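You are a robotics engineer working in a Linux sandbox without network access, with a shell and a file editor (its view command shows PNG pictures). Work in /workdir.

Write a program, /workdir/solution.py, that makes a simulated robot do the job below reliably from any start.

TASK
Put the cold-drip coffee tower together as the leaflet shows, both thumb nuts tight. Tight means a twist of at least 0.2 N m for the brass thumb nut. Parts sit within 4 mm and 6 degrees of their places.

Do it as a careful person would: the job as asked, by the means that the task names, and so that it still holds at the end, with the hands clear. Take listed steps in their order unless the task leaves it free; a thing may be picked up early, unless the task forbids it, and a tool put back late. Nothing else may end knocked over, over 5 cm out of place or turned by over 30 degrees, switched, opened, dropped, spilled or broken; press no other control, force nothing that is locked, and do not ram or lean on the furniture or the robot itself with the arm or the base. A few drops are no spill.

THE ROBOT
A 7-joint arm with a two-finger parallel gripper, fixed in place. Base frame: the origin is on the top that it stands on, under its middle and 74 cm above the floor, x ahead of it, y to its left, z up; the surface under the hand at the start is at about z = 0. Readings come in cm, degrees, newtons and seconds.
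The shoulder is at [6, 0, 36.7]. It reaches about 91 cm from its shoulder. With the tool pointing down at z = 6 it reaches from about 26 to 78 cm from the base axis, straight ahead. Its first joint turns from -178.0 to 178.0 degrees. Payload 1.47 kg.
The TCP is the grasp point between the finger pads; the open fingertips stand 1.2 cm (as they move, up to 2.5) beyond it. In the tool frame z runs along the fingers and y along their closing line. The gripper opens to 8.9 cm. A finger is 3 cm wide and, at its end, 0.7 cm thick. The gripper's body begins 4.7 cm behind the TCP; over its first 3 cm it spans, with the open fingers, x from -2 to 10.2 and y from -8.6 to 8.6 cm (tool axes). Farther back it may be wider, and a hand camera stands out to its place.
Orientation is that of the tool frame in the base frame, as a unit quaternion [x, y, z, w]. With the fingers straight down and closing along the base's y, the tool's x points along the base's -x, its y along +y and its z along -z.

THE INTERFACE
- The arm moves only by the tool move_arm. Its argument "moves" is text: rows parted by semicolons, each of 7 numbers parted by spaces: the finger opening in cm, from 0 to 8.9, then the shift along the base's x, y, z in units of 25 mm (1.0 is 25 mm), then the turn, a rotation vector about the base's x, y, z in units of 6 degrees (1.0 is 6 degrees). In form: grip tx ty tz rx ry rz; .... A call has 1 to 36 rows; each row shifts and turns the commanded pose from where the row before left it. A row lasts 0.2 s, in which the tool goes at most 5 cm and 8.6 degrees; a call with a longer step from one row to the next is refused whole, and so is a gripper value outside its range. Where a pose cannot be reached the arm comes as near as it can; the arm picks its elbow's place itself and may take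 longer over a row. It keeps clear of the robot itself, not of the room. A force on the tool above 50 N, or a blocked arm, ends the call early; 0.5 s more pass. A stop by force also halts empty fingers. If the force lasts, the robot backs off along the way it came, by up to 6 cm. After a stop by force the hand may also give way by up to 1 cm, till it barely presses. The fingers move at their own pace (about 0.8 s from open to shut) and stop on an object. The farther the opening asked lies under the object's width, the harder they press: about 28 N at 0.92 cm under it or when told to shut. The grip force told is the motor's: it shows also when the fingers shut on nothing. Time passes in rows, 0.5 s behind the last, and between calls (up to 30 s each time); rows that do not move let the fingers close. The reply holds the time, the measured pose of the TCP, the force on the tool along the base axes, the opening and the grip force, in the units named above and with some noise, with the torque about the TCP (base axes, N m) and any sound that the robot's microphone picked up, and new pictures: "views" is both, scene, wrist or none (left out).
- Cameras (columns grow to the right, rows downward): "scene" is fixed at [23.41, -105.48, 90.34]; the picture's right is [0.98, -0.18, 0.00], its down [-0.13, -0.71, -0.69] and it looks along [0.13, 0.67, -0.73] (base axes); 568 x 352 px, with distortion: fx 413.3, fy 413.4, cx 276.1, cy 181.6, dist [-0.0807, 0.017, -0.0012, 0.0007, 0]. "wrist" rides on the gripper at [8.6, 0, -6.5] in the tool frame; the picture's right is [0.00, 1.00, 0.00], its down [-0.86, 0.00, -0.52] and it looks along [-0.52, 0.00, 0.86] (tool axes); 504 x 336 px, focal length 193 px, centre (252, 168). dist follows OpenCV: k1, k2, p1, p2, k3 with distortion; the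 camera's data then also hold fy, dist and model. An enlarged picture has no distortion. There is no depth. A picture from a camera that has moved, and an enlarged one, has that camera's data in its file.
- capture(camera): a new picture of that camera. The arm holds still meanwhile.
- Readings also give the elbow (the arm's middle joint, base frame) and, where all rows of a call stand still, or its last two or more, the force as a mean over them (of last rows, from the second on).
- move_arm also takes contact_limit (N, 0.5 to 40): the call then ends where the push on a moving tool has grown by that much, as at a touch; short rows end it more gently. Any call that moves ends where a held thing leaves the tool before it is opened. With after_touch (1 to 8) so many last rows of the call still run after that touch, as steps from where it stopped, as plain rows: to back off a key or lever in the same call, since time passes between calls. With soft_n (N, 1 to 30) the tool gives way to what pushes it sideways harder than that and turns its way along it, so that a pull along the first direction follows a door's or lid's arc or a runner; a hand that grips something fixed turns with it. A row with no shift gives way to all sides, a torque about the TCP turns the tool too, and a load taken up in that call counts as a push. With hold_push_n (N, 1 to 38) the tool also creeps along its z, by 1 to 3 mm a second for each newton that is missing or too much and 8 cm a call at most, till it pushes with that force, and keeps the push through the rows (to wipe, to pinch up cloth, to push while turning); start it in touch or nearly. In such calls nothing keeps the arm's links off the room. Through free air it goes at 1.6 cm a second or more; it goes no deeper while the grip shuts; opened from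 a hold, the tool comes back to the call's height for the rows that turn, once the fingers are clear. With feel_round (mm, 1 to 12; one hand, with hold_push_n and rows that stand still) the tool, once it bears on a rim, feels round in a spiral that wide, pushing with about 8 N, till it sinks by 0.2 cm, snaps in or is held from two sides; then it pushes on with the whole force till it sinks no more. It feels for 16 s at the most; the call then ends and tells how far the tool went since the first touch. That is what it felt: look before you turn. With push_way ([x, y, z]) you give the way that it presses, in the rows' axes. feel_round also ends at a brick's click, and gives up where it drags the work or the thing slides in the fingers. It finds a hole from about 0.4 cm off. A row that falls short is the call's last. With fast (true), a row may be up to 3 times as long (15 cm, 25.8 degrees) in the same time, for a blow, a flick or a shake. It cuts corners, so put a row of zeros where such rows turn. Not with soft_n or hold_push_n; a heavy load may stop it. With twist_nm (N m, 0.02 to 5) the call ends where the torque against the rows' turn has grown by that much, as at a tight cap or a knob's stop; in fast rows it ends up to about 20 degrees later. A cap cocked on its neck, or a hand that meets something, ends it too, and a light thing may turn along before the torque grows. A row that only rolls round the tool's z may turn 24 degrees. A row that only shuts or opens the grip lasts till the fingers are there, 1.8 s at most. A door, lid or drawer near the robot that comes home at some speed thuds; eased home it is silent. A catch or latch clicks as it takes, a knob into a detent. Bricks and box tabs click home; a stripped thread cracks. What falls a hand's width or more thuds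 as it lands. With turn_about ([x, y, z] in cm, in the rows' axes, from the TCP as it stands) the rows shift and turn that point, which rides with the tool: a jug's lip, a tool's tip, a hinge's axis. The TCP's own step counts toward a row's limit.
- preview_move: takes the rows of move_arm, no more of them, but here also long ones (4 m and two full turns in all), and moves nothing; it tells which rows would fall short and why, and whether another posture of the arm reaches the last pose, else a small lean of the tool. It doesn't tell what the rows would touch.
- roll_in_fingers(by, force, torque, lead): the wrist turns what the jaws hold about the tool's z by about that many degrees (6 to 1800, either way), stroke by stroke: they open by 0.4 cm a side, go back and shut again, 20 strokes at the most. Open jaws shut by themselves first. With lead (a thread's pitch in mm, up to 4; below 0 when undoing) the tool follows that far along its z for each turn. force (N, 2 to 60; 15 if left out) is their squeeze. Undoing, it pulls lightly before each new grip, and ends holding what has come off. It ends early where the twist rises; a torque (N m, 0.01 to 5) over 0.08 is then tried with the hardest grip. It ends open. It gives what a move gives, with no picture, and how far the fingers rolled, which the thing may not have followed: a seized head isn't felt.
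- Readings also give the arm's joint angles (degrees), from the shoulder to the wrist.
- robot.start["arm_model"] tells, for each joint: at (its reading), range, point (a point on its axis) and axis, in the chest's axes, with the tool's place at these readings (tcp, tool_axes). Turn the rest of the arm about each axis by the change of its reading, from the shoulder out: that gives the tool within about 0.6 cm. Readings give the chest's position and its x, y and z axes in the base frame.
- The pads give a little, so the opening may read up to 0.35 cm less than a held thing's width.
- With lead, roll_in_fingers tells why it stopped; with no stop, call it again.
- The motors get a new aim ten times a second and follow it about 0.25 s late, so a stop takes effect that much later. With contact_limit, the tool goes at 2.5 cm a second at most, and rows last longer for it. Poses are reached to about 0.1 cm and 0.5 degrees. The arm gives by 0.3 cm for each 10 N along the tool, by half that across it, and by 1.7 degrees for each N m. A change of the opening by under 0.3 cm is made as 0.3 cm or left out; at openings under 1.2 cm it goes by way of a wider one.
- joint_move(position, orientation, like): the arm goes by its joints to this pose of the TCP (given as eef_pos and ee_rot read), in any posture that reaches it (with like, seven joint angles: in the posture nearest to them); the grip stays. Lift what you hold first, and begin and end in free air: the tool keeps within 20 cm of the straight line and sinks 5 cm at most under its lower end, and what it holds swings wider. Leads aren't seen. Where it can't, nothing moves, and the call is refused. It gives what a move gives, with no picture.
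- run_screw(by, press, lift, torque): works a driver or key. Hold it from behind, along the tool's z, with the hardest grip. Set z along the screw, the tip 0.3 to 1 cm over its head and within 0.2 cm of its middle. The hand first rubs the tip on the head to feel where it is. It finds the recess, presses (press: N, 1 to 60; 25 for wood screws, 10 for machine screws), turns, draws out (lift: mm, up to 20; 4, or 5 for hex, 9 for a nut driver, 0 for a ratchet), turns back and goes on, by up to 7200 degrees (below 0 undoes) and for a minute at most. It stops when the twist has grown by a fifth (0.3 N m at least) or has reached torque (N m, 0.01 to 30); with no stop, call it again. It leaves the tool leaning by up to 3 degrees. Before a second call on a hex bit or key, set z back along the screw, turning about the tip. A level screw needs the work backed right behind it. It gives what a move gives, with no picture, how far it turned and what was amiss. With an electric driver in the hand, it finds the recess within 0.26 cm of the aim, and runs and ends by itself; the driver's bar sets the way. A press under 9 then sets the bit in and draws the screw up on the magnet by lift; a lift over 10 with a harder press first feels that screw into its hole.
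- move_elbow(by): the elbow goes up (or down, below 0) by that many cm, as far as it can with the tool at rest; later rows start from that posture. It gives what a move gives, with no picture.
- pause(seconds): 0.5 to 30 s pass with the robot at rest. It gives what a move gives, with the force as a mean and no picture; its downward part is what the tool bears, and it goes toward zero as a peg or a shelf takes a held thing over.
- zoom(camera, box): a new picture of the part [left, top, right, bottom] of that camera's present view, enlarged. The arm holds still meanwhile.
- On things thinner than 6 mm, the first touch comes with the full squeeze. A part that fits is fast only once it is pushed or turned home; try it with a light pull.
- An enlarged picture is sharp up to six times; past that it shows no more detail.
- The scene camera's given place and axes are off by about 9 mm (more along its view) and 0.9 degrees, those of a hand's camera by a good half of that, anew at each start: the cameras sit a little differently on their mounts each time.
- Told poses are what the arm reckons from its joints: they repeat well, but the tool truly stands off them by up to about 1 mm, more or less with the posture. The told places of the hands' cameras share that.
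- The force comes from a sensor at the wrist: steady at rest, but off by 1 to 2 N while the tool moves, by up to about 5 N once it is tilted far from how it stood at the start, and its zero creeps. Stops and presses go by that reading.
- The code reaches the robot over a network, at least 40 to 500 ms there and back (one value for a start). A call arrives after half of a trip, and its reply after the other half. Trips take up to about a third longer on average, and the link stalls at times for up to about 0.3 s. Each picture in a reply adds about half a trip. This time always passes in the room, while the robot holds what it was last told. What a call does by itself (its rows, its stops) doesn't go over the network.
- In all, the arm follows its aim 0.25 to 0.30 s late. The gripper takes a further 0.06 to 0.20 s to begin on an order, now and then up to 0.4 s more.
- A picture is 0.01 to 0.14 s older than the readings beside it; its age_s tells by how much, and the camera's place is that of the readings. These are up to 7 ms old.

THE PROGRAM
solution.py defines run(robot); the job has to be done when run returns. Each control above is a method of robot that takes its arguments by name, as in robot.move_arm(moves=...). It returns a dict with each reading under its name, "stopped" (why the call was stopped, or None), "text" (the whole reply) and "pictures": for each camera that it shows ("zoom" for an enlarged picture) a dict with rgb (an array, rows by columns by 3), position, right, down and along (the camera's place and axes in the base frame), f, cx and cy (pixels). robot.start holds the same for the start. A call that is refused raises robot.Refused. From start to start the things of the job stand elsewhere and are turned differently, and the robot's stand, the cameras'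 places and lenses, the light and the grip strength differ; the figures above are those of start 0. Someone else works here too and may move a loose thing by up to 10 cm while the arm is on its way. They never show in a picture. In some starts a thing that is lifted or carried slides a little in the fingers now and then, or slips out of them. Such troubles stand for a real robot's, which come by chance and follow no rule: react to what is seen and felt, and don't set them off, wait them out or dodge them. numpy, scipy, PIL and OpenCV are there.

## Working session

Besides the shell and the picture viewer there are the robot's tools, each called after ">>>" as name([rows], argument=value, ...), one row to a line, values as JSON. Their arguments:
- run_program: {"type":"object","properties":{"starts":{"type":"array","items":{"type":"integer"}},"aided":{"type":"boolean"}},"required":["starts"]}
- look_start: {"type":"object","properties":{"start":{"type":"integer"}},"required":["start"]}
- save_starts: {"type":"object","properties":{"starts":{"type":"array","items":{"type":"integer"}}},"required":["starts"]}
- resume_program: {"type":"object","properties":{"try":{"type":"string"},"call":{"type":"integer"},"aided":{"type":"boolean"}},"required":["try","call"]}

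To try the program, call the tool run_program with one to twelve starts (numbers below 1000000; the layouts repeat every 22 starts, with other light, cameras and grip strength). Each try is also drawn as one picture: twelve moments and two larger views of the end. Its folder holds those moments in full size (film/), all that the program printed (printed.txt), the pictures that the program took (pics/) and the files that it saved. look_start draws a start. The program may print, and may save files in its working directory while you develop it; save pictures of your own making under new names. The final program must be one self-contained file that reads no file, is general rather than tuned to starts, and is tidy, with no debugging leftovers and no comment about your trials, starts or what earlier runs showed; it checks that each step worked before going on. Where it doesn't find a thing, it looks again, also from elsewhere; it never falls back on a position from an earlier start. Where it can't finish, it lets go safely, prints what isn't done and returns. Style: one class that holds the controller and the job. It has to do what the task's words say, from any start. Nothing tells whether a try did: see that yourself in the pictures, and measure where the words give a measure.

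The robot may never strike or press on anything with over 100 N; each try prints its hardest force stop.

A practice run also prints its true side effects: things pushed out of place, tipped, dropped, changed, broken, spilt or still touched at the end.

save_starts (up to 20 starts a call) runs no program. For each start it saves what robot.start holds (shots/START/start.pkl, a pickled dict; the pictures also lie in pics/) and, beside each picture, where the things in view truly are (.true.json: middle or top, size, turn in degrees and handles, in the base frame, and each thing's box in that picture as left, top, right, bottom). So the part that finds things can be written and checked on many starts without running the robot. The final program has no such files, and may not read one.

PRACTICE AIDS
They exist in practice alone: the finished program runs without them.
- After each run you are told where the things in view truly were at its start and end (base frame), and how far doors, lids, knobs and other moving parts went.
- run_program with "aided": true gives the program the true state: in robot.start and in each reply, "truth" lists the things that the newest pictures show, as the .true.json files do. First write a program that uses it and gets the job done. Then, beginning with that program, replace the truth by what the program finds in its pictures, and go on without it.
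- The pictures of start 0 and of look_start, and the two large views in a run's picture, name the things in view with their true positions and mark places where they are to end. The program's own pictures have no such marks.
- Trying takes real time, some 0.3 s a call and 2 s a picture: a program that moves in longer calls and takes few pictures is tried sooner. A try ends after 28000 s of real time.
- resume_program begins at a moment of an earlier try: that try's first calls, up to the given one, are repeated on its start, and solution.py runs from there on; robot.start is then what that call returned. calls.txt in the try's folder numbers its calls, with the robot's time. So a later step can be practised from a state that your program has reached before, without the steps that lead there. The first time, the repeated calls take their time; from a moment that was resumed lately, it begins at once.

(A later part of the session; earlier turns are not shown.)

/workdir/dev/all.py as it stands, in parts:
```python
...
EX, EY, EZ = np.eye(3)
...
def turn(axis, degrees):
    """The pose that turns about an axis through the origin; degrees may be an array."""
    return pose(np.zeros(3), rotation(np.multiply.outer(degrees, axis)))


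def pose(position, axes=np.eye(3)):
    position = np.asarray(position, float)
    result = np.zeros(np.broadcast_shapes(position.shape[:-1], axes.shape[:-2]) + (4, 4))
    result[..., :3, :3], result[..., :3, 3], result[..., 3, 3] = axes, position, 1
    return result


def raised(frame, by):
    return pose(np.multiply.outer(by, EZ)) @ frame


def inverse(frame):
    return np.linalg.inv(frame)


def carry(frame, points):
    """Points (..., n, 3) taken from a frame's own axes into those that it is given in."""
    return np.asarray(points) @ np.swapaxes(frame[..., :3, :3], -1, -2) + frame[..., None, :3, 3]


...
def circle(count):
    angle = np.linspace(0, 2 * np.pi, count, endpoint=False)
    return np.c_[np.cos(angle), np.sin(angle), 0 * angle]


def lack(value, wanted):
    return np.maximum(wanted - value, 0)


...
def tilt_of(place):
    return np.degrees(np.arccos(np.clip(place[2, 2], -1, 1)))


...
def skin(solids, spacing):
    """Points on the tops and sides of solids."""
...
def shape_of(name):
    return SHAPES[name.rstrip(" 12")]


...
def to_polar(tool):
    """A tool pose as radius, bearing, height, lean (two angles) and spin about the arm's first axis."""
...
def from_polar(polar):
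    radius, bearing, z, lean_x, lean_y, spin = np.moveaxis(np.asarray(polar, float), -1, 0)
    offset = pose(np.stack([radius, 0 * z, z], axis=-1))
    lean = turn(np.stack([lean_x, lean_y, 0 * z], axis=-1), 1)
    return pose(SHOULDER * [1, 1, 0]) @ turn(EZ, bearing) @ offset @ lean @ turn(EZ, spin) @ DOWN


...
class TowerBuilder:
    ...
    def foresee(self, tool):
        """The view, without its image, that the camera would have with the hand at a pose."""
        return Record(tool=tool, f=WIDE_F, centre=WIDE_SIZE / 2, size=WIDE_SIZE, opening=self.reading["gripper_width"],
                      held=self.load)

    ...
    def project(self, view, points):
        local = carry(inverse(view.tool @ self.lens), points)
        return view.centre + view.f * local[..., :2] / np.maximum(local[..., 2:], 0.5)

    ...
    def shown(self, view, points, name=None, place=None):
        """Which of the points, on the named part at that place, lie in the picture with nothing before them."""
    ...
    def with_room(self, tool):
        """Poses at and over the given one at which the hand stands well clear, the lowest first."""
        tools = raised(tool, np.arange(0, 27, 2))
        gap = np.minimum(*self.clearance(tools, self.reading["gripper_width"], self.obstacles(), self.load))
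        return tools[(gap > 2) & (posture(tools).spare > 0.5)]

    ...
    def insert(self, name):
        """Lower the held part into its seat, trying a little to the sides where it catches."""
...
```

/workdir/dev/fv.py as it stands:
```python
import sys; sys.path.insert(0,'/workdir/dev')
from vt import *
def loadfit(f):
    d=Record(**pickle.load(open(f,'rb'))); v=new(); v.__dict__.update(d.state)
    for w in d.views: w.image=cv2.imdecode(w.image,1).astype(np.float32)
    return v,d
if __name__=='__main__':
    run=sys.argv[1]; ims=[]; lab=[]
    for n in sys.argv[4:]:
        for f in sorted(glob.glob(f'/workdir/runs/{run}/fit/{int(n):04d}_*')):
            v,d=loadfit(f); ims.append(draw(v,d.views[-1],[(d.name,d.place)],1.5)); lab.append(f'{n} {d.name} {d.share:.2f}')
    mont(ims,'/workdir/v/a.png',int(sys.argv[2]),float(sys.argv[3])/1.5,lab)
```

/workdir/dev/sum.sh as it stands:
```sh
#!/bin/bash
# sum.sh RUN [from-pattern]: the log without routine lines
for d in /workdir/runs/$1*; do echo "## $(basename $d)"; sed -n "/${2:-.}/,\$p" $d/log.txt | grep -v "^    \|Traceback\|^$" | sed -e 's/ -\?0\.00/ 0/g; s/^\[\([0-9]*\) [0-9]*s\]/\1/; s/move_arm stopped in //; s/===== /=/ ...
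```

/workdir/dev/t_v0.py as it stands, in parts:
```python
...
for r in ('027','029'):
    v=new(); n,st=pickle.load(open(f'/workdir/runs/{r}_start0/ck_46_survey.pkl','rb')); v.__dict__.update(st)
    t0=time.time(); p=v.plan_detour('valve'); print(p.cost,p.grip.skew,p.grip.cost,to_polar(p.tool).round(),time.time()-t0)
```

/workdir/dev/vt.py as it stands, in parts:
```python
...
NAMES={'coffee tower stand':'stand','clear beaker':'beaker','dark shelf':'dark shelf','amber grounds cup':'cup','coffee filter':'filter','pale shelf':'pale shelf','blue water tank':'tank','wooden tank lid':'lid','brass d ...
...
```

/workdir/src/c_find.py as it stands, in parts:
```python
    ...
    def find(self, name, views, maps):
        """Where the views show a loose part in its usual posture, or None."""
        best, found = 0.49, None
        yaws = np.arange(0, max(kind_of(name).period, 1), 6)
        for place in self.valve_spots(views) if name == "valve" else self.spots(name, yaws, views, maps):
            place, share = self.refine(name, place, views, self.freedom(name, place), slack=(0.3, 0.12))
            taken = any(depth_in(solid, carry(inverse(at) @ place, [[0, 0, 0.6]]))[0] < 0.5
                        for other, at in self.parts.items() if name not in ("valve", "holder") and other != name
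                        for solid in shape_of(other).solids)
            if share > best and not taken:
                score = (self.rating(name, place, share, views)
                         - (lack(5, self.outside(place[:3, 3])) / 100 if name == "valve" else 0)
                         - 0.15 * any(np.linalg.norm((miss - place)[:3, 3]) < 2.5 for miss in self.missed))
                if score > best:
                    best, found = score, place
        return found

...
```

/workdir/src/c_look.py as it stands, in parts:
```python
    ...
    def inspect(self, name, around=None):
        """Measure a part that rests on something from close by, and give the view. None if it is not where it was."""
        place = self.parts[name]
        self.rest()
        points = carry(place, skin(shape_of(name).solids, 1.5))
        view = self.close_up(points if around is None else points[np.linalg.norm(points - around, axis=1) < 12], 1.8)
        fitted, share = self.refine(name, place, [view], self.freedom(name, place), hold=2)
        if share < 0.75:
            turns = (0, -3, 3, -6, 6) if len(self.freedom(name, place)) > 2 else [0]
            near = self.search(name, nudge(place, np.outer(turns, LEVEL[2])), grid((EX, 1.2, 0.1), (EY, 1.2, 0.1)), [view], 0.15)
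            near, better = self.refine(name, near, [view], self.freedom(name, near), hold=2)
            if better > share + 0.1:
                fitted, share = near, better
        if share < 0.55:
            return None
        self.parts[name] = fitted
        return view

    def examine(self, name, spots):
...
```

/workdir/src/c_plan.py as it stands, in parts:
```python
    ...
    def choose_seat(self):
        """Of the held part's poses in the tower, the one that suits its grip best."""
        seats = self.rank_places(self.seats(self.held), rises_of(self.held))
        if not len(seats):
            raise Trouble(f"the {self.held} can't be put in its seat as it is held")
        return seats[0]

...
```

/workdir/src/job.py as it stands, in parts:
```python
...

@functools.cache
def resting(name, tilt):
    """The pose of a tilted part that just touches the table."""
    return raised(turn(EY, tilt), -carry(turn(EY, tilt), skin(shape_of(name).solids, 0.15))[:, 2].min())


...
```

```bash
cd /workdir && python3 - <<'E'
def sub(f,a,b):
    s=open(f).read(); assert s.count(a)==1,(f,a); open(f,'w').write(s.replace(a,b))
j='src/job.py'
sub(j,'''@functools.cache
def resting(name, tilt):
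    """The pose of a tilted part that just touches the table."""
    return raised(turn(EY, tilt), -carry(turn(EY, tilt), skin(shape_of(name).solids, 0.15))[:, 2].min())
''','''def grounded(name, place):
    """A part's place, raised as far as need be for it not to reach into the table."""
    return raised(place, lack(carry(place, skin(shape_of(name).solids, 0.15))[:, 2].min(), 0))


@functools.cache
def resting(name, tilt):
    """The pose of a tilted part that just touches the table."""
    return grounded(name, turn(EY, tilt))
''')
sub('src/c_find.py','''                    best, found = score, place
''','''                    best, found = score, grounded(name, place)
''')
sub('src/c_look.py','''        self.parts[name] = fitted
        return view
''','''        self.parts[name] = grounded(name, fitted)
        return view
''')
E
sed -i "s/v.__dict__.update(st)$/v.__dict__.update(st); v.parts['valve']=grounded('valve',v.parts['valve'])/" dev/t_v0.py; python3 dev/t_v0.py;  python3 dev/build.py && python3 dev/undefined.py
```

```text
Counter({(2.2, 0): 88, (0.46, 0): 36, (2.4, -25): 22, (2.4, 25): 22, (2.4, -42): 22, (2.4, 42): 22})
11.831788256859047 42 9.25 [ 79. -48.   3.  -7. -39.  -9.] 1.710167407989502
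10.896694469141766 0 3.64 [ 79. -49.   3. -10. -22. -54.] 1.9233660697937012
undefined set()
unused top {'run'}
unused methods set()
unknown self. set()
```

>>> run_program(starts=[0,13,17,4,5,8], aided=true)

```text
start 0: the program ran to its end; ended at 1208 s after 672 calls; force stops 0; side effects: none; picture: runs/031_start0/film.png
truly, at the start (base frame, cm): coffee tower stand middle [44.1, -34.7, 12.1], turned -40.0 degrees; clear beaker middle [20.6, -28.3, 3.4], turned -139.0 degrees; dark shelf middle [24.4, -8.8, 0.7], turned 6.0 degrees; amber grounds cup middle [26.2, -40.3, 3.7], turned 59.0 degrees; coffee filter middle [34.4, -43.2, 3.0], turned 123.0 degrees; pale shelf middle [64.7, -45.8, 0.7], turned -26.0 degrees; blue water tank middle [37.3, -53.7, 4.6], turned 146.0 degrees; wooden tank lid middle [54.1, -51.5, 1.0], turned -138.0 degrees; brass drip valve middle [58.2, -63.3, 0.7], turned 170.0 degrees; brass thumb nut middle [29.5, -47.0, 0.8], turned 146.0 degrees; brass thumb nut middle [57.7, -31.0, 0.8], turned 131.0 degrees; wooden valve holder middle [48.4, -61.9, 2.0], turned -40.0 degrees
truly, at the end (base frame, cm): coffee tower stand middle [44.1, -34.7, 12.1], turned -40.0 degrees; clear beaker middle [44.1, -34.7, 5.8], turned -108.0 degrees; dark shelf middle [44.2, -34.7, 12.1], turned -40.0 degrees; amber grounds cup middle [44.3, -34.8, 13.9], turned 80.0 degrees; coffee filter middle [44.4, -34.9, 16.2], turned 143.0 degrees; pale shelf middle [44.1, -34.6, 22.1], turned -41.0 degrees; blue water tank middle [44.1, -34.6, 24.8], turned 165.0 degrees; wooden tank lid middle [44.1, -34.6, 29.7], turned 144.0 degrees; brass drip valve middle [44.1, -34.6, 27.8], turned 11.0 degrees; brass thumb nut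 middle [39.0, -30.3, 23.6], turned 74.0 degrees; brass thumb nut middle [49.3, -39.1, 23.6], turned 167.0 degrees
Trying again: the dark shelf can't be put in its seat as it is held.
Trying again: the dark shelf slipped out of the fingers.
Trying again: the valve slipped out of the fingers.
The tower is together and both nuts are tight.

start 13: the program ran to its end; ended at 910 s after 463 calls; force stops 0; side effects: none; picture: runs/031_start13/film.png
truly, at the start (base frame, cm): coffee tower stand middle [41.2, -12.0, 12.1], turned 130.0 degrees; clear beaker middle [54.3, -32.7, 3.4], turned 43.0 degrees; dark shelf middle [59.2, -25.3, 0.7], turned 140.0 degrees; amber grounds cup middle [58.9, 5.1, 3.7], turned -21.0 degrees; coffee filter middle [71.0, -21.0, 3.0], turned -3.0 degrees; pale shelf middle [25.4, 12.4, 0.7], turned 140.0 degrees; blue water tank middle [36.0, 14.8, 4.6], turned -11.0 degrees; wooden tank lid middle [28.6, 31.4, 1.0], turned -24.0 degrees; brass drip valve middle [42.0, 25.2, 0.8], turned -131.0 degrees; brass thumb nut middle [28.4, -3.3, 0.8], turned 6.0 degrees; brass thumb nut middle [43.0, 11.6, 0.8], turned 28.0 degrees; wooden valve holder middle [39.9, 22.9, 2.0], turned 139.0 degrees
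truly, at the end (base frame, cm): coffee tower stand middle [41.3, -12.0, 12.1], turned 130.0 degrees; clear beaker middle [41.3, -12.0, 5.8], turned 53.0 degrees; dark shelf middle [41.3, -12.0, 12.1], turned -50.0 degrees; amber grounds cup middle [41.4, -12.0, 13.9], turned -8.0 degrees; pale shelf middle [41.3, -12.0, 22.1], turned 130.0 degrees; blue water tank middle [41.4, -12.0, 24.8], turned -49.0 degrees; wooden tank lid middle [41.4, -12.1, 29.7], turned -59.0 degrees; brass drip valve middle [41.4, -12.1, 27.9], turned -101.0 degrees; brass thumb nut middle [36.9, -6.8, 23.6], turned -98.0 degrees; brass thumb nut middle [45.7, -17.2, 23.6], turned -6.0 degrees
The tower is together and both nuts are tight.

start 17: the program ran to its end; ended at 1163 s after 578 calls; force stops 0; side effects: none; picture: runs/031_start17/film.png
truly, at the start (base frame, cm): coffee tower stand middle [45.7, -14.9, 12.1], turned 107.0 degrees; clear beaker middle [74.3, -35.4, 3.4], turned -110.0 degrees; dark shelf middle [64.6, -31.9, 0.7], turned -133.0 degrees; amber grounds cup middle [58.9, -6.2, 3.7], turned 83.0 degrees; coffee filter middle [29.5, -26.9, 3.0], turned 82.0 degrees; pale shelf middle [20.5, -12.0, 0.7], turned 142.0 degrees; blue water tank middle [36.1, 5.2, 4.6], turned -45.0 degrees; wooden tank lid middle [23.0, 7.8, 1.0], turned 91.0 degrees; brass drip valve middle [18.4, 23.2, 0.7], turned -109.0 degrees; brass thumb nut middle [29.4, -2.2, 0.8], turned 175.0 degrees; brass thumb nut middle [50.4, 1.5, 0.8], turned 148.0 degrees; wooden valve holder middle [32.9, 15.9, 2.0], turned 140.0 degrees
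truly, at the end (base frame, cm): coffee tower stand middle [45.7, -14.9, 12.1], turned 107.0 degrees; clear beaker middle [45.8, -14.9, 5.8], turned -147.0 degrees; dark shelf middle [45.7, -15.0, 12.1], turned 107.0 degrees; amber grounds cup middle [45.7, -15.0, 13.9], turned 70.0 degrees; coffee filter middle [45.7, -15.0, 16.2], turned 57.0 degrees; pale shelf middle [45.8, -15.0, 22.1], turned 107.0 degrees; blue water tank middle [45.8, -14.9, 24.8], turned -82.0 degrees; wooden tank lid middle [45.9, -14.9, 29.7], turned 90.0 degrees; brass drip valve middle [45.9, -15.0, 27.8], turned -9.0 degrees; brass thumb nut middle [43.7, -8.4, 23.6], turned 21.0 degrees; brass thumb nut middle [47.7, -21.4, 23.6], turned -173.0 degrees
The tower is together and both nuts are tight.

start 4: the program ran to its end; ended at 937 s after 489 calls; force stops 0; side effects: none; picture: runs/031_start4/film.png
truly, at the start (base frame, cm): coffee tower stand middle [45.9, -15.2, 12.1], turned -125.0 degrees; clear beaker middle [74.8, -28.7, 3.4], turned 51.0 degrees; dark shelf middle [59.9, -42.6, 0.7], turned 60.0 degrees; amber grounds cup middle [66.1, -17.5, 3.7], turned 72.0 degrees; coffee filter middle [51.7, -37.5, 3.0], turned 78.0 degrees; pale shelf middle [25.6, -15.3, 0.7], turned -120.0 degrees; blue water tank middle [39.4, -2.1, 4.6], turned -41.0 degrees; wooden tank lid middle [25.4, 3.4, 1.0], turned 147.0 degrees; brass drip valve middle [41.9, 9.7, 0.7], turned -19.0 degrees; brass thumb nut middle [39.3, -35.4, 0.8], turned 91.0 degrees; brass thumb nut middle [50.3, 3.0, 0.8], turned -108.0 degrees; leaflet middle [38.5, -57.3, 13.3], turned 128.0 degrees
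truly, at the end (base frame, cm): coffee tower stand middle [45.8, -15.2, 12.1], turned -125.0 degrees; clear beaker middle [45.9, -15.2, 5.8], turned 97.0 degrees; dark shelf middle [45.9, -15.2, 12.1], turned -125.0 degrees; amber grounds cup middle [45.9, -15.2, 13.9], turned 102.0 degrees; coffee filter middle [45.9, -15.2, 16.2], turned 109.0 degrees; pale shelf middle [45.9, -15.3, 22.1], turned 55.0 degrees; blue water tank middle [46.0, -15.4, 24.8], turned -59.0 degrees; wooden tank lid middle [45.9, -15.4, 29.7], turned 106.0 degrees; brass drip valve middle [45.9, -15.5, 27.8], turned -69.0 degrees; brass thumb nut middle [49.8, -9.7, 23.6], turned 39.0 degrees; brass thumb nut middle [41.9, -20.8, 23.6], turned -148.0 degrees
The tower is together and both nuts are tight.

start 5: the program ran to its end; ended at 1143 s after 683 calls; force stops 0; side effects: none; picture: runs/031_start5/film.png
truly, at the start (base frame, cm): coffee tower stand middle [44.4, -18.5, 12.1], turned -40.0 degrees; clear beaker middle [60.3, -13.2, 3.4], turned 36.0 degrees; dark shelf middle [67.7, -41.4, 0.7], turned 110.0 degrees; amber grounds cup middle [76.6, -21.6, 3.7], turned 116.0 degrees; coffee filter middle [54.6, 0.6, 3.0], turned -117.0 degrees; pale shelf middle [21.9, 2.0, 0.7], turned 118.0 degrees; blue water tank middle [48.4, 4.3, 4.6], turned 45.0 degrees; wooden tank lid middle [26.1, 18.9, 1.0], turned -145.0 degrees; brass drip valve middle [45.7, -3.2, 0.8], turned 88.0 degrees; brass thumb nut middle [52.1, -10.9, 0.8], turned 164.0 degrees; brass thumb nut middle [67.0, -8.8, 0.8], turned -111.0 degrees; wooden valve holder middle [37.6, 4.1, 2.0], turned 131.0 degrees
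truly, at the end (base frame, cm): coffee tower stand middle [44.4, -18.7, 12.1], turned -39.0 degrees; clear beaker middle [44.4, -18.8, 5.8], turned 45.0 degrees; dark shelf middle [44.5, -18.7, 12.1], turned 141.0 degrees; amber grounds cup middle [44.5, -18.7, 13.9], turned 136.0 degrees; coffee filter middle [44.6, -18.7, 16.2], turned -156.0 degrees; pale shelf middle [44.5, -18.7, 22.1], turned -39.0 degrees; blue water tank middle [44.6, -18.8, 24.8], turned 6.0 degrees; wooden tank lid middle [44.6, -18.8, 29.7], turned -101.0 degrees; brass drip valve middle [44.7, -18.8, 27.8], turned 117.0 degrees; brass thumb nut middle [49.7, -23.0, 23.6], turned 55.0 degrees; brass thumb nut middle [39.2, -14.4, 23.6], turned -61.0 degrees
Trying again: the seat of the pale shelf is not to be seen.
The tower is together and both nuts are tight.

start 8: the program ran to its end; ended at 992 s after 525 calls; force stops 0; side effects: none; picture: runs/031_start8/film.png
truly, at the start (base frame, cm): coffee tower stand middle [41.7, 23.5, 12.1], turned 89.0 degrees; clear beaker middle [55.2, 14.4, 3.4], turned -53.0 degrees; dark shelf middle [71.8, 18.2, 0.7], turned -15.0 degrees; amber grounds cup middle [81.5, 29.1, 3.7], turned 118.0 degrees; coffee filter middle [70.6, 28.5, 3.0], turned -118.0 degrees; pale shelf middle [22.2, 15.0, 0.7], turned 165.0 degrees; blue water tank middle [55.8, 27.3, 4.6], turned -80.0 degrees; wooden tank lid middle [26.2, 29.7, 1.0], turned -114.0 degrees; brass drip valve middle [14.0, 30.3, 0.7], turned -44.0 degrees; brass thumb nut middle [51.7, 38.8, 0.8], turned -84.0 degrees; brass thumb nut middle [39.3, 41.7, 0.8], turned 87.0 degrees; leaflet middle [77.1, -5.4, 13.3], turned -177.0 degrees
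truly, at the end (base frame, cm): coffee tower stand middle [41.7, 23.5, 12.1], turned 90.0 degrees; clear beaker middle [41.8, 23.5, 5.8], turned -35.0 degrees; dark shelf middle [41.7, 23.5, 12.1], turned 90.0 degrees; amber grounds cup middle [41.7, 23.6, 13.9], turned -128.0 degrees; coffee filter middle [41.8, 23.6, 16.2], turned -108.0 degrees; pale shelf middle [41.7, 23.5, 22.1], turned 89.0 degrees; blue water tank middle [41.7, 23.5, 24.8], turned -74.0 degrees; wooden tank lid middle [41.7, 23.6, 29.7], turned -124.0 degrees; brass drip valve middle [41.8, 23.5, 27.8], turned 49.0 degrees; brass thumb nut middle [41.7, 30.3, 23.6], turned 19.0 degrees
Trying again: the lid slipped out of the fingers.
The tower is together and both nuts are tight.
```

```bash
cd /workdir && N=36 W=130 dev/sum.sh 031
```

```text
## 031_start0
46 survey lens [-0.07 0.33 0.48 0.26 0.07 0.25] missing set() clutter 198
46 choose_grasp valve cost inf 5s 
46 choose_grasp valve cost inf 5s 
46 choose_grasp valve cost inf 3s 
70 measure_held q0.63 [-0.07 0.01 -1.05 0 26.50 0] w2.48 TRUTH-ERR [0.4 0.1 -0.6] tilt 22
72   stopped: row 5: touch [30.0, -22.31, 5.53]
74 put_aside valve at [27 -47 0]
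74=beaker 
88 take beaker True F28.1
107=darkshelf 
107 choose_grasp dark shelf cost 12.0 2s pick [26 -18 3 -16 37 -156] w5.6 grip [-6.8 0.0 2.9]
132   stopped: row 7: touch [25.2, -27.7, 2.87]
134 put_aside dark shelf at [32 -56 0]
156 measure_held q0.39 [0.04 0 0.32 0 2.89 0] w5.6
156 TROUBLE the dark shelf can't be put in its seat as it is held [53 -29 30]
165   stopped: row 7: touch [26.1, -28.6, 2.54]
167 put_aside dark shelf at [32 -56 0]
181   stopped: row 8: the held thing left the tool [26.06, -28.58, 9.36]
181 TROUBLE the dark shelf slipped out of the fingers [26 -29 9]
194 relocate dark shelf [24.0 -29.1 0.0] tilt 0
223 measure_held q0.94 [0.05 -0.01 0.35 0 3.59 0] w5.6
245=cup 282=filter 319=paleshelf 351=nut1 1000.0 990.0 182.0T 45.0 396=nut2 
423 measure_held q0.86 [0.10 0 0.11 0 1.11 0] w2.59
473 insert tries 6
1000.0 950.0 205.0T 45.0 486=tank 528=lid 
550 inspect tank True q0.65 [0.04 -0.01 0]
563=valve 
571 inspect valve False q0.14 [0.00 0 0] TRUTH-ERR [0.5 -2.8 -0.1] tilt -0
586 relocate valve [23.3 -17.6 0.4] tilt 85
586 take valve False F0.0
605   stopped: joint_move the held thing left the tool [32.16, -22.53, 40.81]
605   SOUND thud
605 TROUBLE the valve slipped out of the fingers [32 -23 41]
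617 relocate valve [27.6 -20.8 0.5] tilt 86 TRUTH-ERR [-0.1 0.2 0.1] tilt 3
642 measure_held q0.66 [0.18 0.01 0.04 0 0.55 0] w2.16 TRUTH-ERR [0.3 0.1 -0.1] tilt -2
647 measure_held q0.69 [0.18 0 -0.14 0 1.29 0] w2.16 TRUTH-ERR [0.5 0.1 -0.1] tilt -2
## 031_start13
66 survey lens [0.36 0.34 0.35 -0.24 0.13 -0.25] missing set() clutter 435
66 choose_grasp valve cost 10.5 2s pick [43 42 3 -11 -1 -82] w2.2 grip [-1.5 -0.0 9.6]
66=beaker 
81 take beaker True F25.5
100=darkshelf 140=cup 178=filter 212=paleshelf 
233 REFUSED joint_move [-7 -6 29 142 77 8 -13] from [-2 -1 51 149 162 -32 -76]
241 measure_held q0.94 [-0.40 0 0.99 0 -3.47 0] w5.55
258=nut1 1000.0 950.0 207.0T 45.0 305=nut2 
319 inspect nut 2 True q0.89 [0.08 0.32 0] TRUTH-ERR [-0.0 0.4 0.0] tilt 0
1000.0 1000.0 134.0T 45.0 354=tank 391=lid 429=valve 
429 choose_grasp valve cost 10.1 1s pick [43 42 3 -21 -3 -82] w2.2 grip [-1.7 -0.0 9.8]
462 reach FAILED [39 -18 48 -18 60 16]
463 END ['beaker', 'dark shelf', 'cup', 'filter', 'pale shelf', 'nut 1', 'nut 2', 'tank', 'lid', 'valve'] t 910.3
## 031_start17
60 survey lens [-0.45 -0.20 0.19 -0.19 0.09 -0.12] missing set() clutter 239
60 choose_grasp valve cost 13.9 4s pick [26 69 3 50 0 90] w2.2 grip [-1.9 0.0 7.6]
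60=beaker 
60 choose_grasp beaker cost inf 0s 
75 take beaker True F24.8
82   stopped: row 7: touch [63.49, -16.65, 6.45]
84 put_aside beaker at [60 -16 0]
98 take beaker True F24.6
123=darkshelf 165=cup 201=filter 
222 inspect cup True q0.68 [0.06 -0.03 0]
241=paleshelf 278=nut1 1000.0 960.0 206.0T 45.0 324=nut2 1000.0 960.0 231.0T 45.0 375=tank 425=lid 462=valve 
462 choose_grasp valve cost 26.7 3s pick [27 69 3 40 11 87] w2.2 grip [-2.3 0.0 7.9]
462 choose_grasp valve cost 13.6 3s pick [26 69 3 50 0 90] w2.2 grip [-1.9 0.0 7.6]
468 REFUSED joint_move [-24 31 56 155 22 40 -145] from [4 11 32 131 34 74 -131]
469   short: would fall short: row 35 (row 35: the arm would meet the robot's body; short by 0.4 cm and 1.0 degrees; no clear post
469 can_follow NO
470 REFUSED joint_move [-24 31 56 155 22 40 -145] from [4 11 32 131 34 74 -131]
471   short: would fall short: row 35 (row 35: the arm would meet the robot's body; short by 0.4 cm and 1.0 degrees; no clear post
471 can_follow NO
474 REFUSED joint_move [-24 31 56 155 22 40 -145] from [7 4 38 133 44 75 -138]
479 REFUSED joint_move [-24 31 56 155 22 40 -145] from [16 4 29 133 44 75 -138]
484 REFUSED joint_move [-24 31 56 155 22 40 -145] from [5 3 40 132 44 76 -137]
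502 reach FAILED [26 69 3 50 0 90]
502 take valve False F0.0
502 choose_grasp valve cost 30.7 3s pick [27 69 3 40 11 87] w2.2 grip [-2.3 0.0 7.9]
502 choose_grasp valve cost 15.0 4s pick [26 63 3 10 1 -85] w0.46 grip [-2.0 0.0 5.2]
527   stopped: row 8: touch [39.15, 3.1, 2.84]
529 put_aside valve at [38 5 0]
578 END ['beaker', 'dark shelf', 'cup', 'filter', 'pale shelf', 'nut 1', 'nut 2', 'tank', 'lid', 'valve'] t 1162.5
## 031_start4
59 survey lens [-0.38 0.04 -0.18 0 -0.22 -0.03] missing set() clutter 388
59=beaker 
59 choose_grasp beaker cost inf 2s 
74 take beaker True F27.9
81   stopped: row 7: touch [57.78, -27.18, 6.22]
83 put_aside beaker at [59 -28 0]
97 take beaker True F27.5
105 measure_held q0.81 [-0.04 0 0.61 0 -0.99 0] w5.68
119=darkshelf 
149 measure_held q0.84 [-0.07 -0.02 0.41 0 3.53 0] w5.6
162=cup 197=filter 
219 inspect cup True q0.70 [0.01 0.01 0]
235=paleshelf 269=nut1 1000.0 950.0 205.0T 45.0 316=nut2 
350 measure_held q0.88 [-0.01 0 0 0 -1.14 0] w2.64
363 insert tries 3
1000.0 950.0 206.0T 45.0 376=tank 413=lid 446=valve 
489 END ['beaker', 'dark shelf', 'cup', 'filter', 'pale shelf', 'nut 1', 'nut 2', 'tank', 'lid', 'valve'] t 936.5
## 031_start5
59 survey lens [0.26 0.20 -0.90 -0.48 -0.09 0.26] missing set() clutter 395
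59=beaker 
74 take beaker True F24.0
106=darkshelf 
106 choose_grasp dark shelf cost 10.7 2s pick [79 -37 3 -17 -25 -34] w5.6 grip [6.3 0.0 2.9]
212 align [-0.12 -0.04 -0.01 0.18 0.11 -0.04]
250 align [0.10 -0.04 0.12 -0.01 -0.51 0.41]
269 align [0.20 0.01 0.15 0.10 -0.48 0.11]
298 insert tries 12
300 review dark shelf True q0.72 [0.08 -0.16 -0.05 0.45 -0.60 0.12]
300=cup 337=filter 376=paleshelf 
407 find_tower [0.00 -0.04 0 0 0 -0.19]
407 TROUBLE the seat of the pale shelf is not to be seen [38 -26 46]
415   stopped: row 8: touch [60.62, -26.31, 2.94]
417 put_aside pale shelf at [61 -26 0]
453=nut1 1000.0 960.0 206.0T 45.0 498=nut2 1000.0 960.0 206.0T 45.0 553=tank 589=lid 
612 inspect tank True q0.68 [0.04 -0.03 0]
628=valve 
628 choose_grasp valve cost 9.0 3s pick [36 -6 3 -2 10 15] w2.2 grip [-1.7 0.0 8.0]
683 END ['beaker', 'dark shelf', 'cup', 'filter', 'pale shelf', 'nut 1', 'nut 2', 'tank', 'lid', 'valve'] t 1143.0
## 031_start8
57 survey lens [0.76 -0.29 -1.07 -0.03 -0.27 0.04] missing set() clutter 404
57=beaker 
71 take beaker True F24.1
88=darkshelf 125=cup 
125 choose_grasp cup cost 9.2 0s pick [81 21 7 32 -39 39] w5.0 grip [-0.4 0.0 7.1]
163=filter 
184 inspect cup True q0.70 [0.00 0.08 0]
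197=paleshelf 237=nut1 1000.0 960.0 207.0T 45.0 284=nut2 
345 insert tries 5
1000.0 950.0 260.0T 45.0 358=tank 392=lid 
408   stopped: joint_move the held thing left the tool [26.21, 29.72, 9.97]
408 TROUBLE the lid slipped out of the fingers [26 30 10]
420 patches [37 49 0] [30 30 0] [44 49 0]
430 best_rest lid q0.27 tilt 90 views 3
442 best_rest lid q0.94 tilt 0 views 3
442 relocate lid [29.6 28.8 0.0] tilt 0
480=valve 
480 choose_grasp valve cost 8.5 2s pick [28 80 3 -10 7 -33] w2.2 grip [-1.8 -0.0 8.3]
510 measure_held q0.83 [-0.04 -0.06 0.18 0 -1.01 0] w2.16
525 END ['beaker', 'dark shelf', 'cup', 'filter', 'pale shelf', 'nut 1', 'nut 2', 'tank', 'lid', 'valve'] t 991.9
```

```bash
cd /workdir && cat > dev/t_ins.py <<'E'
import sys,re; sys.path.insert(0,'/workdir/dev')
from fv import *
run,a,b=sys.argv[1],int(sys.argv[2]),int(sys.argv[3])
ev=[]
for f in sorted(glob.glob(f'/workdir/runs/{run}/fit/*')):
    k=int(f.split('/')[-1][:4])
    if a<=k<=b:
        v,d=loadfit(f); c=carry(d.place,[shape_of(d.name).height/2*EZ])[0]
        ts=[t for t in d.truth if NAMES.get(t['name'])==d.name.rstrip(' 12')]
        t=min(ts,key=lambda t:np.linalg.norm(t['centre']-c)) if ts else {}
        ev.append((k,f"{d.name} q{d.share:.2f} at {d.place[:3,3].round(2)} yaw {np.degrees(np.arctan2(d.place[1,0],d.place[0,0])):.1f} tilt {tilt_of(d.place):.1f} | true {t.get('centre')} {t.get('yaw')} {t.get('tilt','')}"))
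for l in open(f'/workdir/runs/{run}/raw.txt'):
    m=re.match(r'(\d+) move_arm.*contact_limit.*eef_pos\': (\[.*?\]).*contact_force\': (\[.*?\]).*moment\': (\[.*?\])',l)
    if m and a<=int(m[1])<=b: ev.append((int(m[1]),f'   PUSH {m[2]} F {m[3]} M {m[4]} {"stopped" in l}'))
for k,s in sorted(ev): print(k,s)
E
python3 dev/t_ins.py 031_start0 415 475; python3 dev/t_ins.py 031_start0 368 384
```

```text
417 stand q0.80 at [ 44.12 -34.66   0.  ] yaw 139.5 tilt 0.0 | true [44.1, -34.7, 12.1] -40.0 0
419 nut 2 q0.86 at [ 34.38 -26.29  27.19] yaw -40.7 tilt 0.6 | true [34.4, -26.3, 28.0] 94.0 1
423 nut 2 q0.86 at [ 38.93 -30.19  24.63] yaw -40.7 tilt 0.6 | true [38.9, -30.2, 25.4] 94.0 1
426 nut 2 q0.84 at [ 38.89 -30.14  24.72] yaw -40.2 tilt 0.6 | true [38.9, -30.2, 25.5] 95.0 1
427    PUSH [38.95, -30.27, 26.85] F [1.6, -0.8, -0.8] M [-0.02, 0.03, 0.02] True
430 nut 2 q0.86 at [ 38.82 -30.21  24.54] yaw -40.2 tilt 0.1 | true [38.8, -30.2, 25.3] 95.0 0
433 nut 2 q0.88 at [ 39.02 -30.15  24.41] yaw -40.2 tilt 0.1 | true [39.0, -30.1, 25.2] 95.0 0
434    PUSH [39.04, -30.26, 27.1] F [-0.3, -0.8, -0.7] M [0.0, 0.02, 0.02] True
437 nut 2 q0.86 at [ 39.02 -30.1   24.72] yaw -40.2 tilt 0.1 | true [39.0, -30.1, 25.5] 95.0 0
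440 nut 2 q0.86 at [ 38.94 -30.1   24.69] yaw -40.2 tilt 0.2 | true [38.9, -30.1, 25.5] 95.0 0
441    PUSH [38.96, -30.17, 27.21] F [0.4, -1.4, -0.1] M [-0.03, -0.04, 0.02] True
444 nut 2 q0.86 at [ 38.93 -30.1   24.83] yaw -40.2 tilt 0.1 | true [38.9, -30.1, 25.6] 95.0 0
447 nut 2 q0.86 at [ 38.81 -30.19  24.81] yaw -40.2 tilt 0.1 | true [38.8, -30.2, 25.6] 95.0 0
450 nut 2 q0.87 at [ 38.74 -30.05  24.79] yaw -40.2 tilt 0.1 | true [38.7, -30.1, 25.5] 95.0 0
453 nut 2 q0.86 at [ 38.83 -30.08  24.86] yaw -40.2 tilt 0.1 | true [38.8, -30.1, 25.6] 95.0 0
454    PUSH [38.83, -30.16, 27.2] F [0.2, -0.3, 0.7] M [0.03, 0.02, 0.02] True
457 nut 2 q0.86 at [ 38.8  -30.13  24.81] yaw -40.2 tilt 0.1 | true [38.8, -30.1, 25.6] 95.0 0
460 nut 2 q0.84 at [ 38.86 -30.27  24.79] yaw -40.2 tilt 0.1 | true [38.9, -30.3, 25.6] 95.0 0
463 nut 2 q0.86 at [ 38.79 -30.23  24.89] yaw -40.2 tilt 0.2 | true [38.8, -30.2, 25.6] 95.0 0
464    PUSH [38.8, -30.27, 27.21] F [-0.3, 0.4, 0.6] M [-0.02, 0.01, 0.03] True
467 nut 2 q0.86 at [ 38.78 -30.23  24.8 ] yaw -40.2 tilt 0.1 | true [38.8, -30.2, 25.6] 95.0 0
470 nut 2 q0.86 at [ 38.88 -30.26  24.84] yaw -40.2 tilt 0.1 | true [38.9, -30.2, 25.6] 95.0 0
471    PUSH [39.0, -30.29, 26.59] F [0.6, 0.0, 0.6] M [0.0, 0.03, 0.03] True
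372 stand q0.78 at [ 44.13 -34.65   0.  ] yaw 139.4 tilt 0.0 | true [44.1, -34.7, 12.1] -40.0 0
374 nut 1 q0.88 at [ 44.79 -35.17  27.16] yaw -40.6 tilt 0.5 | true [44.8, -35.2, 28.0] -174.0 0
380 nut 1 q0.91 at [ 49.25 -39.03  24.81] yaw -40.6 tilt 0.4 | true [49.3, -39.1, 25.7] -174.0 0
381    PUSH [49.14, -38.97, 26.53] F [0.3, -0.6, 0.5] M [0.09, 0.05, 0.02] True
```

```bash
cd /workdir && python3 dev/t_ins.py 031_start5 120 300 | awk '/PUSH/||/stand/{if(p)print p; print; p=""; next}{p=$0}' | cut -c1-135; echo;  python3 dev/t_ins.py 031_start5 390 440 | grep stand | cut -c1-135
```

```text
122 dark shelf q0.92 at [ 6.771e+01 -4.136e+01 -2.000e-02] yaw -70.2 tilt 0.0 | true [67.8, -41.4, 0.7] 110.0 0
128 stand q0.87 at [ 44.38 -18.47   0.  ] yaw 140.5 tilt 0.0 | true [44.4, -18.5, 12.1] -40.0 0
138 dark shelf q0.91 at [ 44.36 -18.49  24.8 ] yaw -39.4 tilt 0.1 | true [44.4, -18.6, 25.6] 141.0 0
139    PUSH [49.25, -22.61, 23.57] F [-0.3, -0.7, -0.3] M [0.12, -0.07, 0.04] False
140    PUSH [49.3, -22.62, 19.36] F [-0.2, -0.6, 0.0] M [0.15, -0.07, 0.08] False
141    PUSH [49.28, -22.63, 18.81] F [-0.8, -0.3, 0.9] M [0.11, -0.11, 0.05] True
153 dark shelf q0.90 at [ 44.45 -18.44  16.39] yaw -39.5 tilt 0.2 | true [44.5, -18.5, 17.2] 141.0 1
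154    PUSH [49.36, -22.55, 18.82] F [-1.1, -0.7, 0.3] M [0.11, -0.02, 0.06] True
160 dark shelf q0.88 at [ 44.45 -18.41  16.53] yaw -39.5 tilt 0.4 | true [44.5, -18.5, 17.3] 140.0 0
161    PUSH [49.32, -22.52, 19.23] F [-1.2, -1.3, -0.6] M [0.11, -0.06, 0.07] True
167 dark shelf q0.87 at [ 44.35 -18.4   16.89] yaw -39.5 tilt 0.5 | true [44.4, -18.5, 17.7] 141.0 0
168    PUSH [49.28, -22.5, 18.11] F [-0.5, -1.0, -0.7] M [0.1, -0.1, 0.08] True
174 dark shelf q0.87 at [ 44.32 -18.48  15.81] yaw -39.5 tilt 0.5 | true [44.3, -18.6, 16.6] 140.0 0
175    PUSH [49.24, -22.63, 18.72] F [-0.8, 0.3, 0.1] M [0.08, -0.16, 0.03] True
193 dark shelf q0.90 at [ 44.34 -18.52  16.25] yaw -39.5 tilt 0.4 | true [44.4, -18.6, 17.1] 140.0 1
194    PUSH [49.3, -22.66, 19.09] F [-0.9, 2.0, 0.1] M [0.16, -0.07, 0.04] True
212 dark shelf q0.89 at [ 44.45 -18.5   16.69] yaw -39.5 tilt 0.4 | true [44.5, -18.6, 17.4] 141.0 0
213    PUSH [49.37, -22.68, 19.64] F [-0.6, -0.7, -0.7] M [0.09, -0.05, 0.05] True
231 dark shelf q0.88 at [ 44.53 -18.26  17.29] yaw -39.5 tilt 0.6 | true [44.6, -18.4, 18.0] 141.0 0
232    PUSH [49.42, -22.56, 18.82] F [-2.2, -2.6, -0.5] M [0.06, -0.06, 0.12] True
250 dark shelf q0.83 at [ 44.43 -18.31  16.58] yaw -39.1 tilt 0.4 | true [44.5, -18.4, 17.3] 142.0 1
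251    PUSH [49.49, -22.41, 19.59] F [-0.5, -1.5, -0.9] M [0.06, -0.09, 0.06] True
269 dark shelf q0.85 at [ 44.39 -18.36  17.29] yaw -39.4 tilt 0.4 | true [44.4, -18.5, 18.0] 141.0 1
270    PUSH [49.34, -22.48, 19.86] F [0.3, -1.2, -1.1] M [0.07, -0.1, 0.07] True
288 dark shelf q0.87 at [ 44.34 -18.61  17.46] yaw -39.6 tilt 0.2 | true [44.4, -18.7, 18.3] 141.0 0
289    PUSH [49.23, -22.69, 19.89] F [0.1, -1.2, -0.9] M [0.1, -0.1, 0.07] True
295 dark shelf q0.89 at [ 44.35 -18.63  17.45] yaw -39.5 tilt 0.2 | true [44.4, -18.8, 18.3] 141.0 0
296    PUSH [49.25, -22.76, 16.12] F [-0.5, -0.8, -0.4] M [0.08, -0.1, 0.07] True

438 stand q0.92 at [ 44.4  -18.66   0.  ] yaw 140.6 tilt 0.0 | true [44.4, -18.7, 12.1] -39.0 0
```

```bash
cd /workdir && ls runs/031_start5/fit | awk -F_ '$1>385 && $1<440' | tr '\n' ' '; grep "^39[0-9] \|^40[0-9] " runs/031_start5/raw.txt | cut -d' ' -f1,2 | tr '\n' ' '; cat > dev/t_s.py <<'E'
import sys; sys.path.insert(0,'/workdir/dev')
from fv import *
f=[f for f in sorted(glob.glob('/workdir/runs/031_start5/fit/*paleshelf*')) if int(f.split('/')[-1][:4])<400][-1]
v,d=loadfit(f); v.reading['gripper_width']=5.6; print(f,v.held,inverse(v.in_hand).round(2))
mouth=raised(v.choose_seat(),2.8); tool=raised(mouth,3)@inverse(v.in_hand); print(to_polar(tool).round()); point=mouth[:3,3]
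radius,bearing,height=to_polar(pose(point))[:3]
for over in [tool,*from_polar([(radius,bearing,height+9,0,0,s) for s in (0,90,-90)])]:
    ahead,aside=over[:3,:2].T*[1,1,0]
    for sh in (-6*ahead,10*aside,-10*aside):
        st=v.with_room(pose(sh)@over)[:1]
        print(len(st),[ (to_polar(s).round(), v.shown(v.foresee(s),point+.3*EZ+circle(6)).sum(), v.project(v.foresee(s),point[None]).round()) for s in st])
E
python3 dev/t_s.py | sed 's/array//g;s/np.int64//'
```

```text
0388_paleshelf.pkl 0391_paleshelf.pkl 0409_paleshelf.pkl 0413_paleshelf.pkl 0424_paleshelf.pkl 0432_paleshelf.pkl 0438_stand.pkl 390 pause 391 zoom 392 move_arm 393 joint_move 394 joint_move 395 joint_move 396 joint_move 397 pause 398 capture 399 joint_move 400 pause 401 capture 402 joint_move 403 pause 404 capture 405 joint_move 406 pause 407 capture 408 pause 409 zoom /workdir/runs/031_start5/fit/0391_paleshelf.pkl pale shelf [[ 0.77  0.   -0.64  0.29]
 [ 0.   -1.   -0.    0.  ]
 [-0.64  0.   -0.77  2.97]
 [ 0.    0.    0.    1.  ]]
[ 43. -26.  30.   9.  39. -14.]
1 [(([ 38., -24.,  30.,  10.,  38., -15.]), (0), ([[246.,  96.]]))]
1 [(([ 42., -39.,  30.,   0.,  40.,  -0.]), (0), ([[100., 143.]]))]
1 [(([ 46., -14.,  30.,  17.,  36., -26.]), (0), ([[394., 141.]]))]
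1 [(([ 37., -26.,  33.,  -0.,  -0.,   0.]), (0), ([[248.,  93.]]))]
1 [(([ 44., -39.,  33.,  -0.,  -0.,  13.]), (0), ([[145., 160.]]))]
1 [(([ 44., -12.,  33.,  -0.,   0., -13.]), (0), ([[352., 158.]]))]
1 [(([ 43., -34.,  33.,   0.,  -0.,  98.]), (0), ([[248.,  93.]]))]
1 [(([ 53., -26.,  33.,  -0.,  -0.,  90.]), (0), ([[145., 160.]]))]
1 [(([ 33., -26.,  33.,  -0.,  -0.,  90.]), (0), ([[352., 158.]]))]
1 [(([ 43., -18.,  33.,   0.,   0., -98.]), (0), ([[248.,  93.]]))]
1 [(([ 33., -26.,  33.,  -0.,   0., -90.]), (0), ([[145., 160.]]))]
1 [(([ 53., -26.,  33.,  -0.,   0., -90.]), (0), ([[352., 158.]]))]
```

```bash
cd /workdir && sed -i 's/for sh in (-6\*ahead,10\*aside,-10\*aside)/for sh in (15*aside,-15*aside)/' dev/t_s.py && python3 dev/t_s.py | sed 's/array//g;s/np.int64//' | tail -8; rm -f v/a.png; ls runs/031_start0/fit | awk -F_ '($1>55 && $1<75)||($1>138 && $1<166)||($1>630)' | tr '\n' ' '; python3 dev/fv.py 031_start0 4 0.75 62 65 70 148 150 155 156 158 642 647; python3 dev/t_ins.py 031_start0 56 72 | cut -c1-150; python3 dev/t_ins.py 031_start0 140 165| cut -c1-150
```

```text
1 [(([ 42., -46.,  30.,  -5.,  39.,   7.]), (5), ([[ 26., 144.]]))]
1 [(([ 49.,  -8.,  30.,  21.,  34., -31.]), (6), ([[467., 141.]]))]
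1 [(([ 45., -45.,  33.,  -0.,  -0.,  19.]), (1), ([[ 93., 160.]]))]
1 [(([ 45.,  -6.,  33.,  -0.,   0., -19.]), (3), ([[404., 158.]]))]
1 [(([ 58., -26.,  33.,  -0.,  -0.,  90.]), (0), ([[ 93., 160.]]))]
1 [(([ 28., -26.,  33.,  -0.,  -0.,  90.]), (3), ([[404., 158.]]))]
1 [(([ 28., -26.,  33.,  -0.,   0., -90.]), (0), ([[ 93., 160.]]))]
1 [(([ 58., -26.,  33.,  -0.,   0., -90.]), (3), ([[404., 158.]]))]
0057_valve.pkl 0060_valve.pkl 0063_valve.pkl 0069_valve.pkl 0070_valve.pkl 0139_darkshelf.pkl 0144_darkshelf.pkl 0147_darkshelf.pkl 0154_stand.pkl 0156_darkshelf.pkl 0158_darkshelf.pkl 0163_darkshelf.pkl 0632_valve.pkl 0640_lid.pkl 0642_valve.pkl 0647_valve.pkl 0650_valve.pkl 0651_valve.pkl 0654_valve.pkl 0657_valve.pkl 0660_valve.pkl 0661_valve.pkl 0664_valve.pkl 0670_valve.pkl 57 valve q0.83 at [ 57.63 -67.61   0.27] yaw 85.1 tilt 84.2 | true [58.2, -63.3, 0.7] 170.0 83
60 valve q0.83 at [ 57.64 -67.6    0.26] yaw 79.5 tilt 83.8 | true [58.2, -63.3, 0.7] 170.0 83
63 valve q0.82 at [ 57.67 -67.51   7.32] yaw 78.6 tilt 83.9 | true [58.3, -63.3, 7.8] 170.0 83
69 valve q0.43 at [ 23.87 -19.36   7.43] yaw -16.0 tilt 82.4 | true [28.2, -20.3, 7.9] 69.0 80
70 valve q0.63 at [ 24.52 -19.08   8.2 ] yaw -138.5 tilt 102.0 | true [28.2, -20.3, 7.9] 69.0 80
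72    PUSH [30.0, -22.31, 5.53] F [0.0, 0.2, -0.7] M [-0.03, -0.01, 0.01] True
142    PUSH [26.06, -28.52, 2.35] F [-0.1, -0.1, -0.1] M [0.01, -0.01, 0.01] False
144 dark shelf q0.96 at [ 24.16 -26.66  -0.05] yaw -45.0 tilt 0.0 | true [24.2, -26.7, 0.7] -45.0 0
147 dark shelf q0.93 at [ 2.417e+01 -2.664e+01 -2.000e-02] yaw -44.9 tilt 0.1 | true [24.2, -26.7, 0.7] -45.0 0
154 stand q0.93 at [ 44.13 -34.65   0.  ] yaw 139.6 tilt 0.0 | true [44.1, -34.7, 12.1] -40.0 0
156 dark shelf q0.39 at [ 50.61 -26.98  27.4 ] yaw -40.5 tilt 0.2 | true [50.7, -27.0, 27.7] -41.0 3
158 dark shelf q0.88 at [ 50.62 -27.    26.86] yaw -40.5 tilt 2.8 | true [50.7, -27.0, 27.6] -41.0 3
163 dark shelf q0.96 at [ 24.06 -26.5    7.26] yaw -44.8 tilt 0.2 | true [24.1, -26.6, 8.0] -45.0 0
165    PUSH [26.1, -28.6, 2.54] F [0.0, 0.0, 1.1] M [0.1, 0.13, 0.0] True
```

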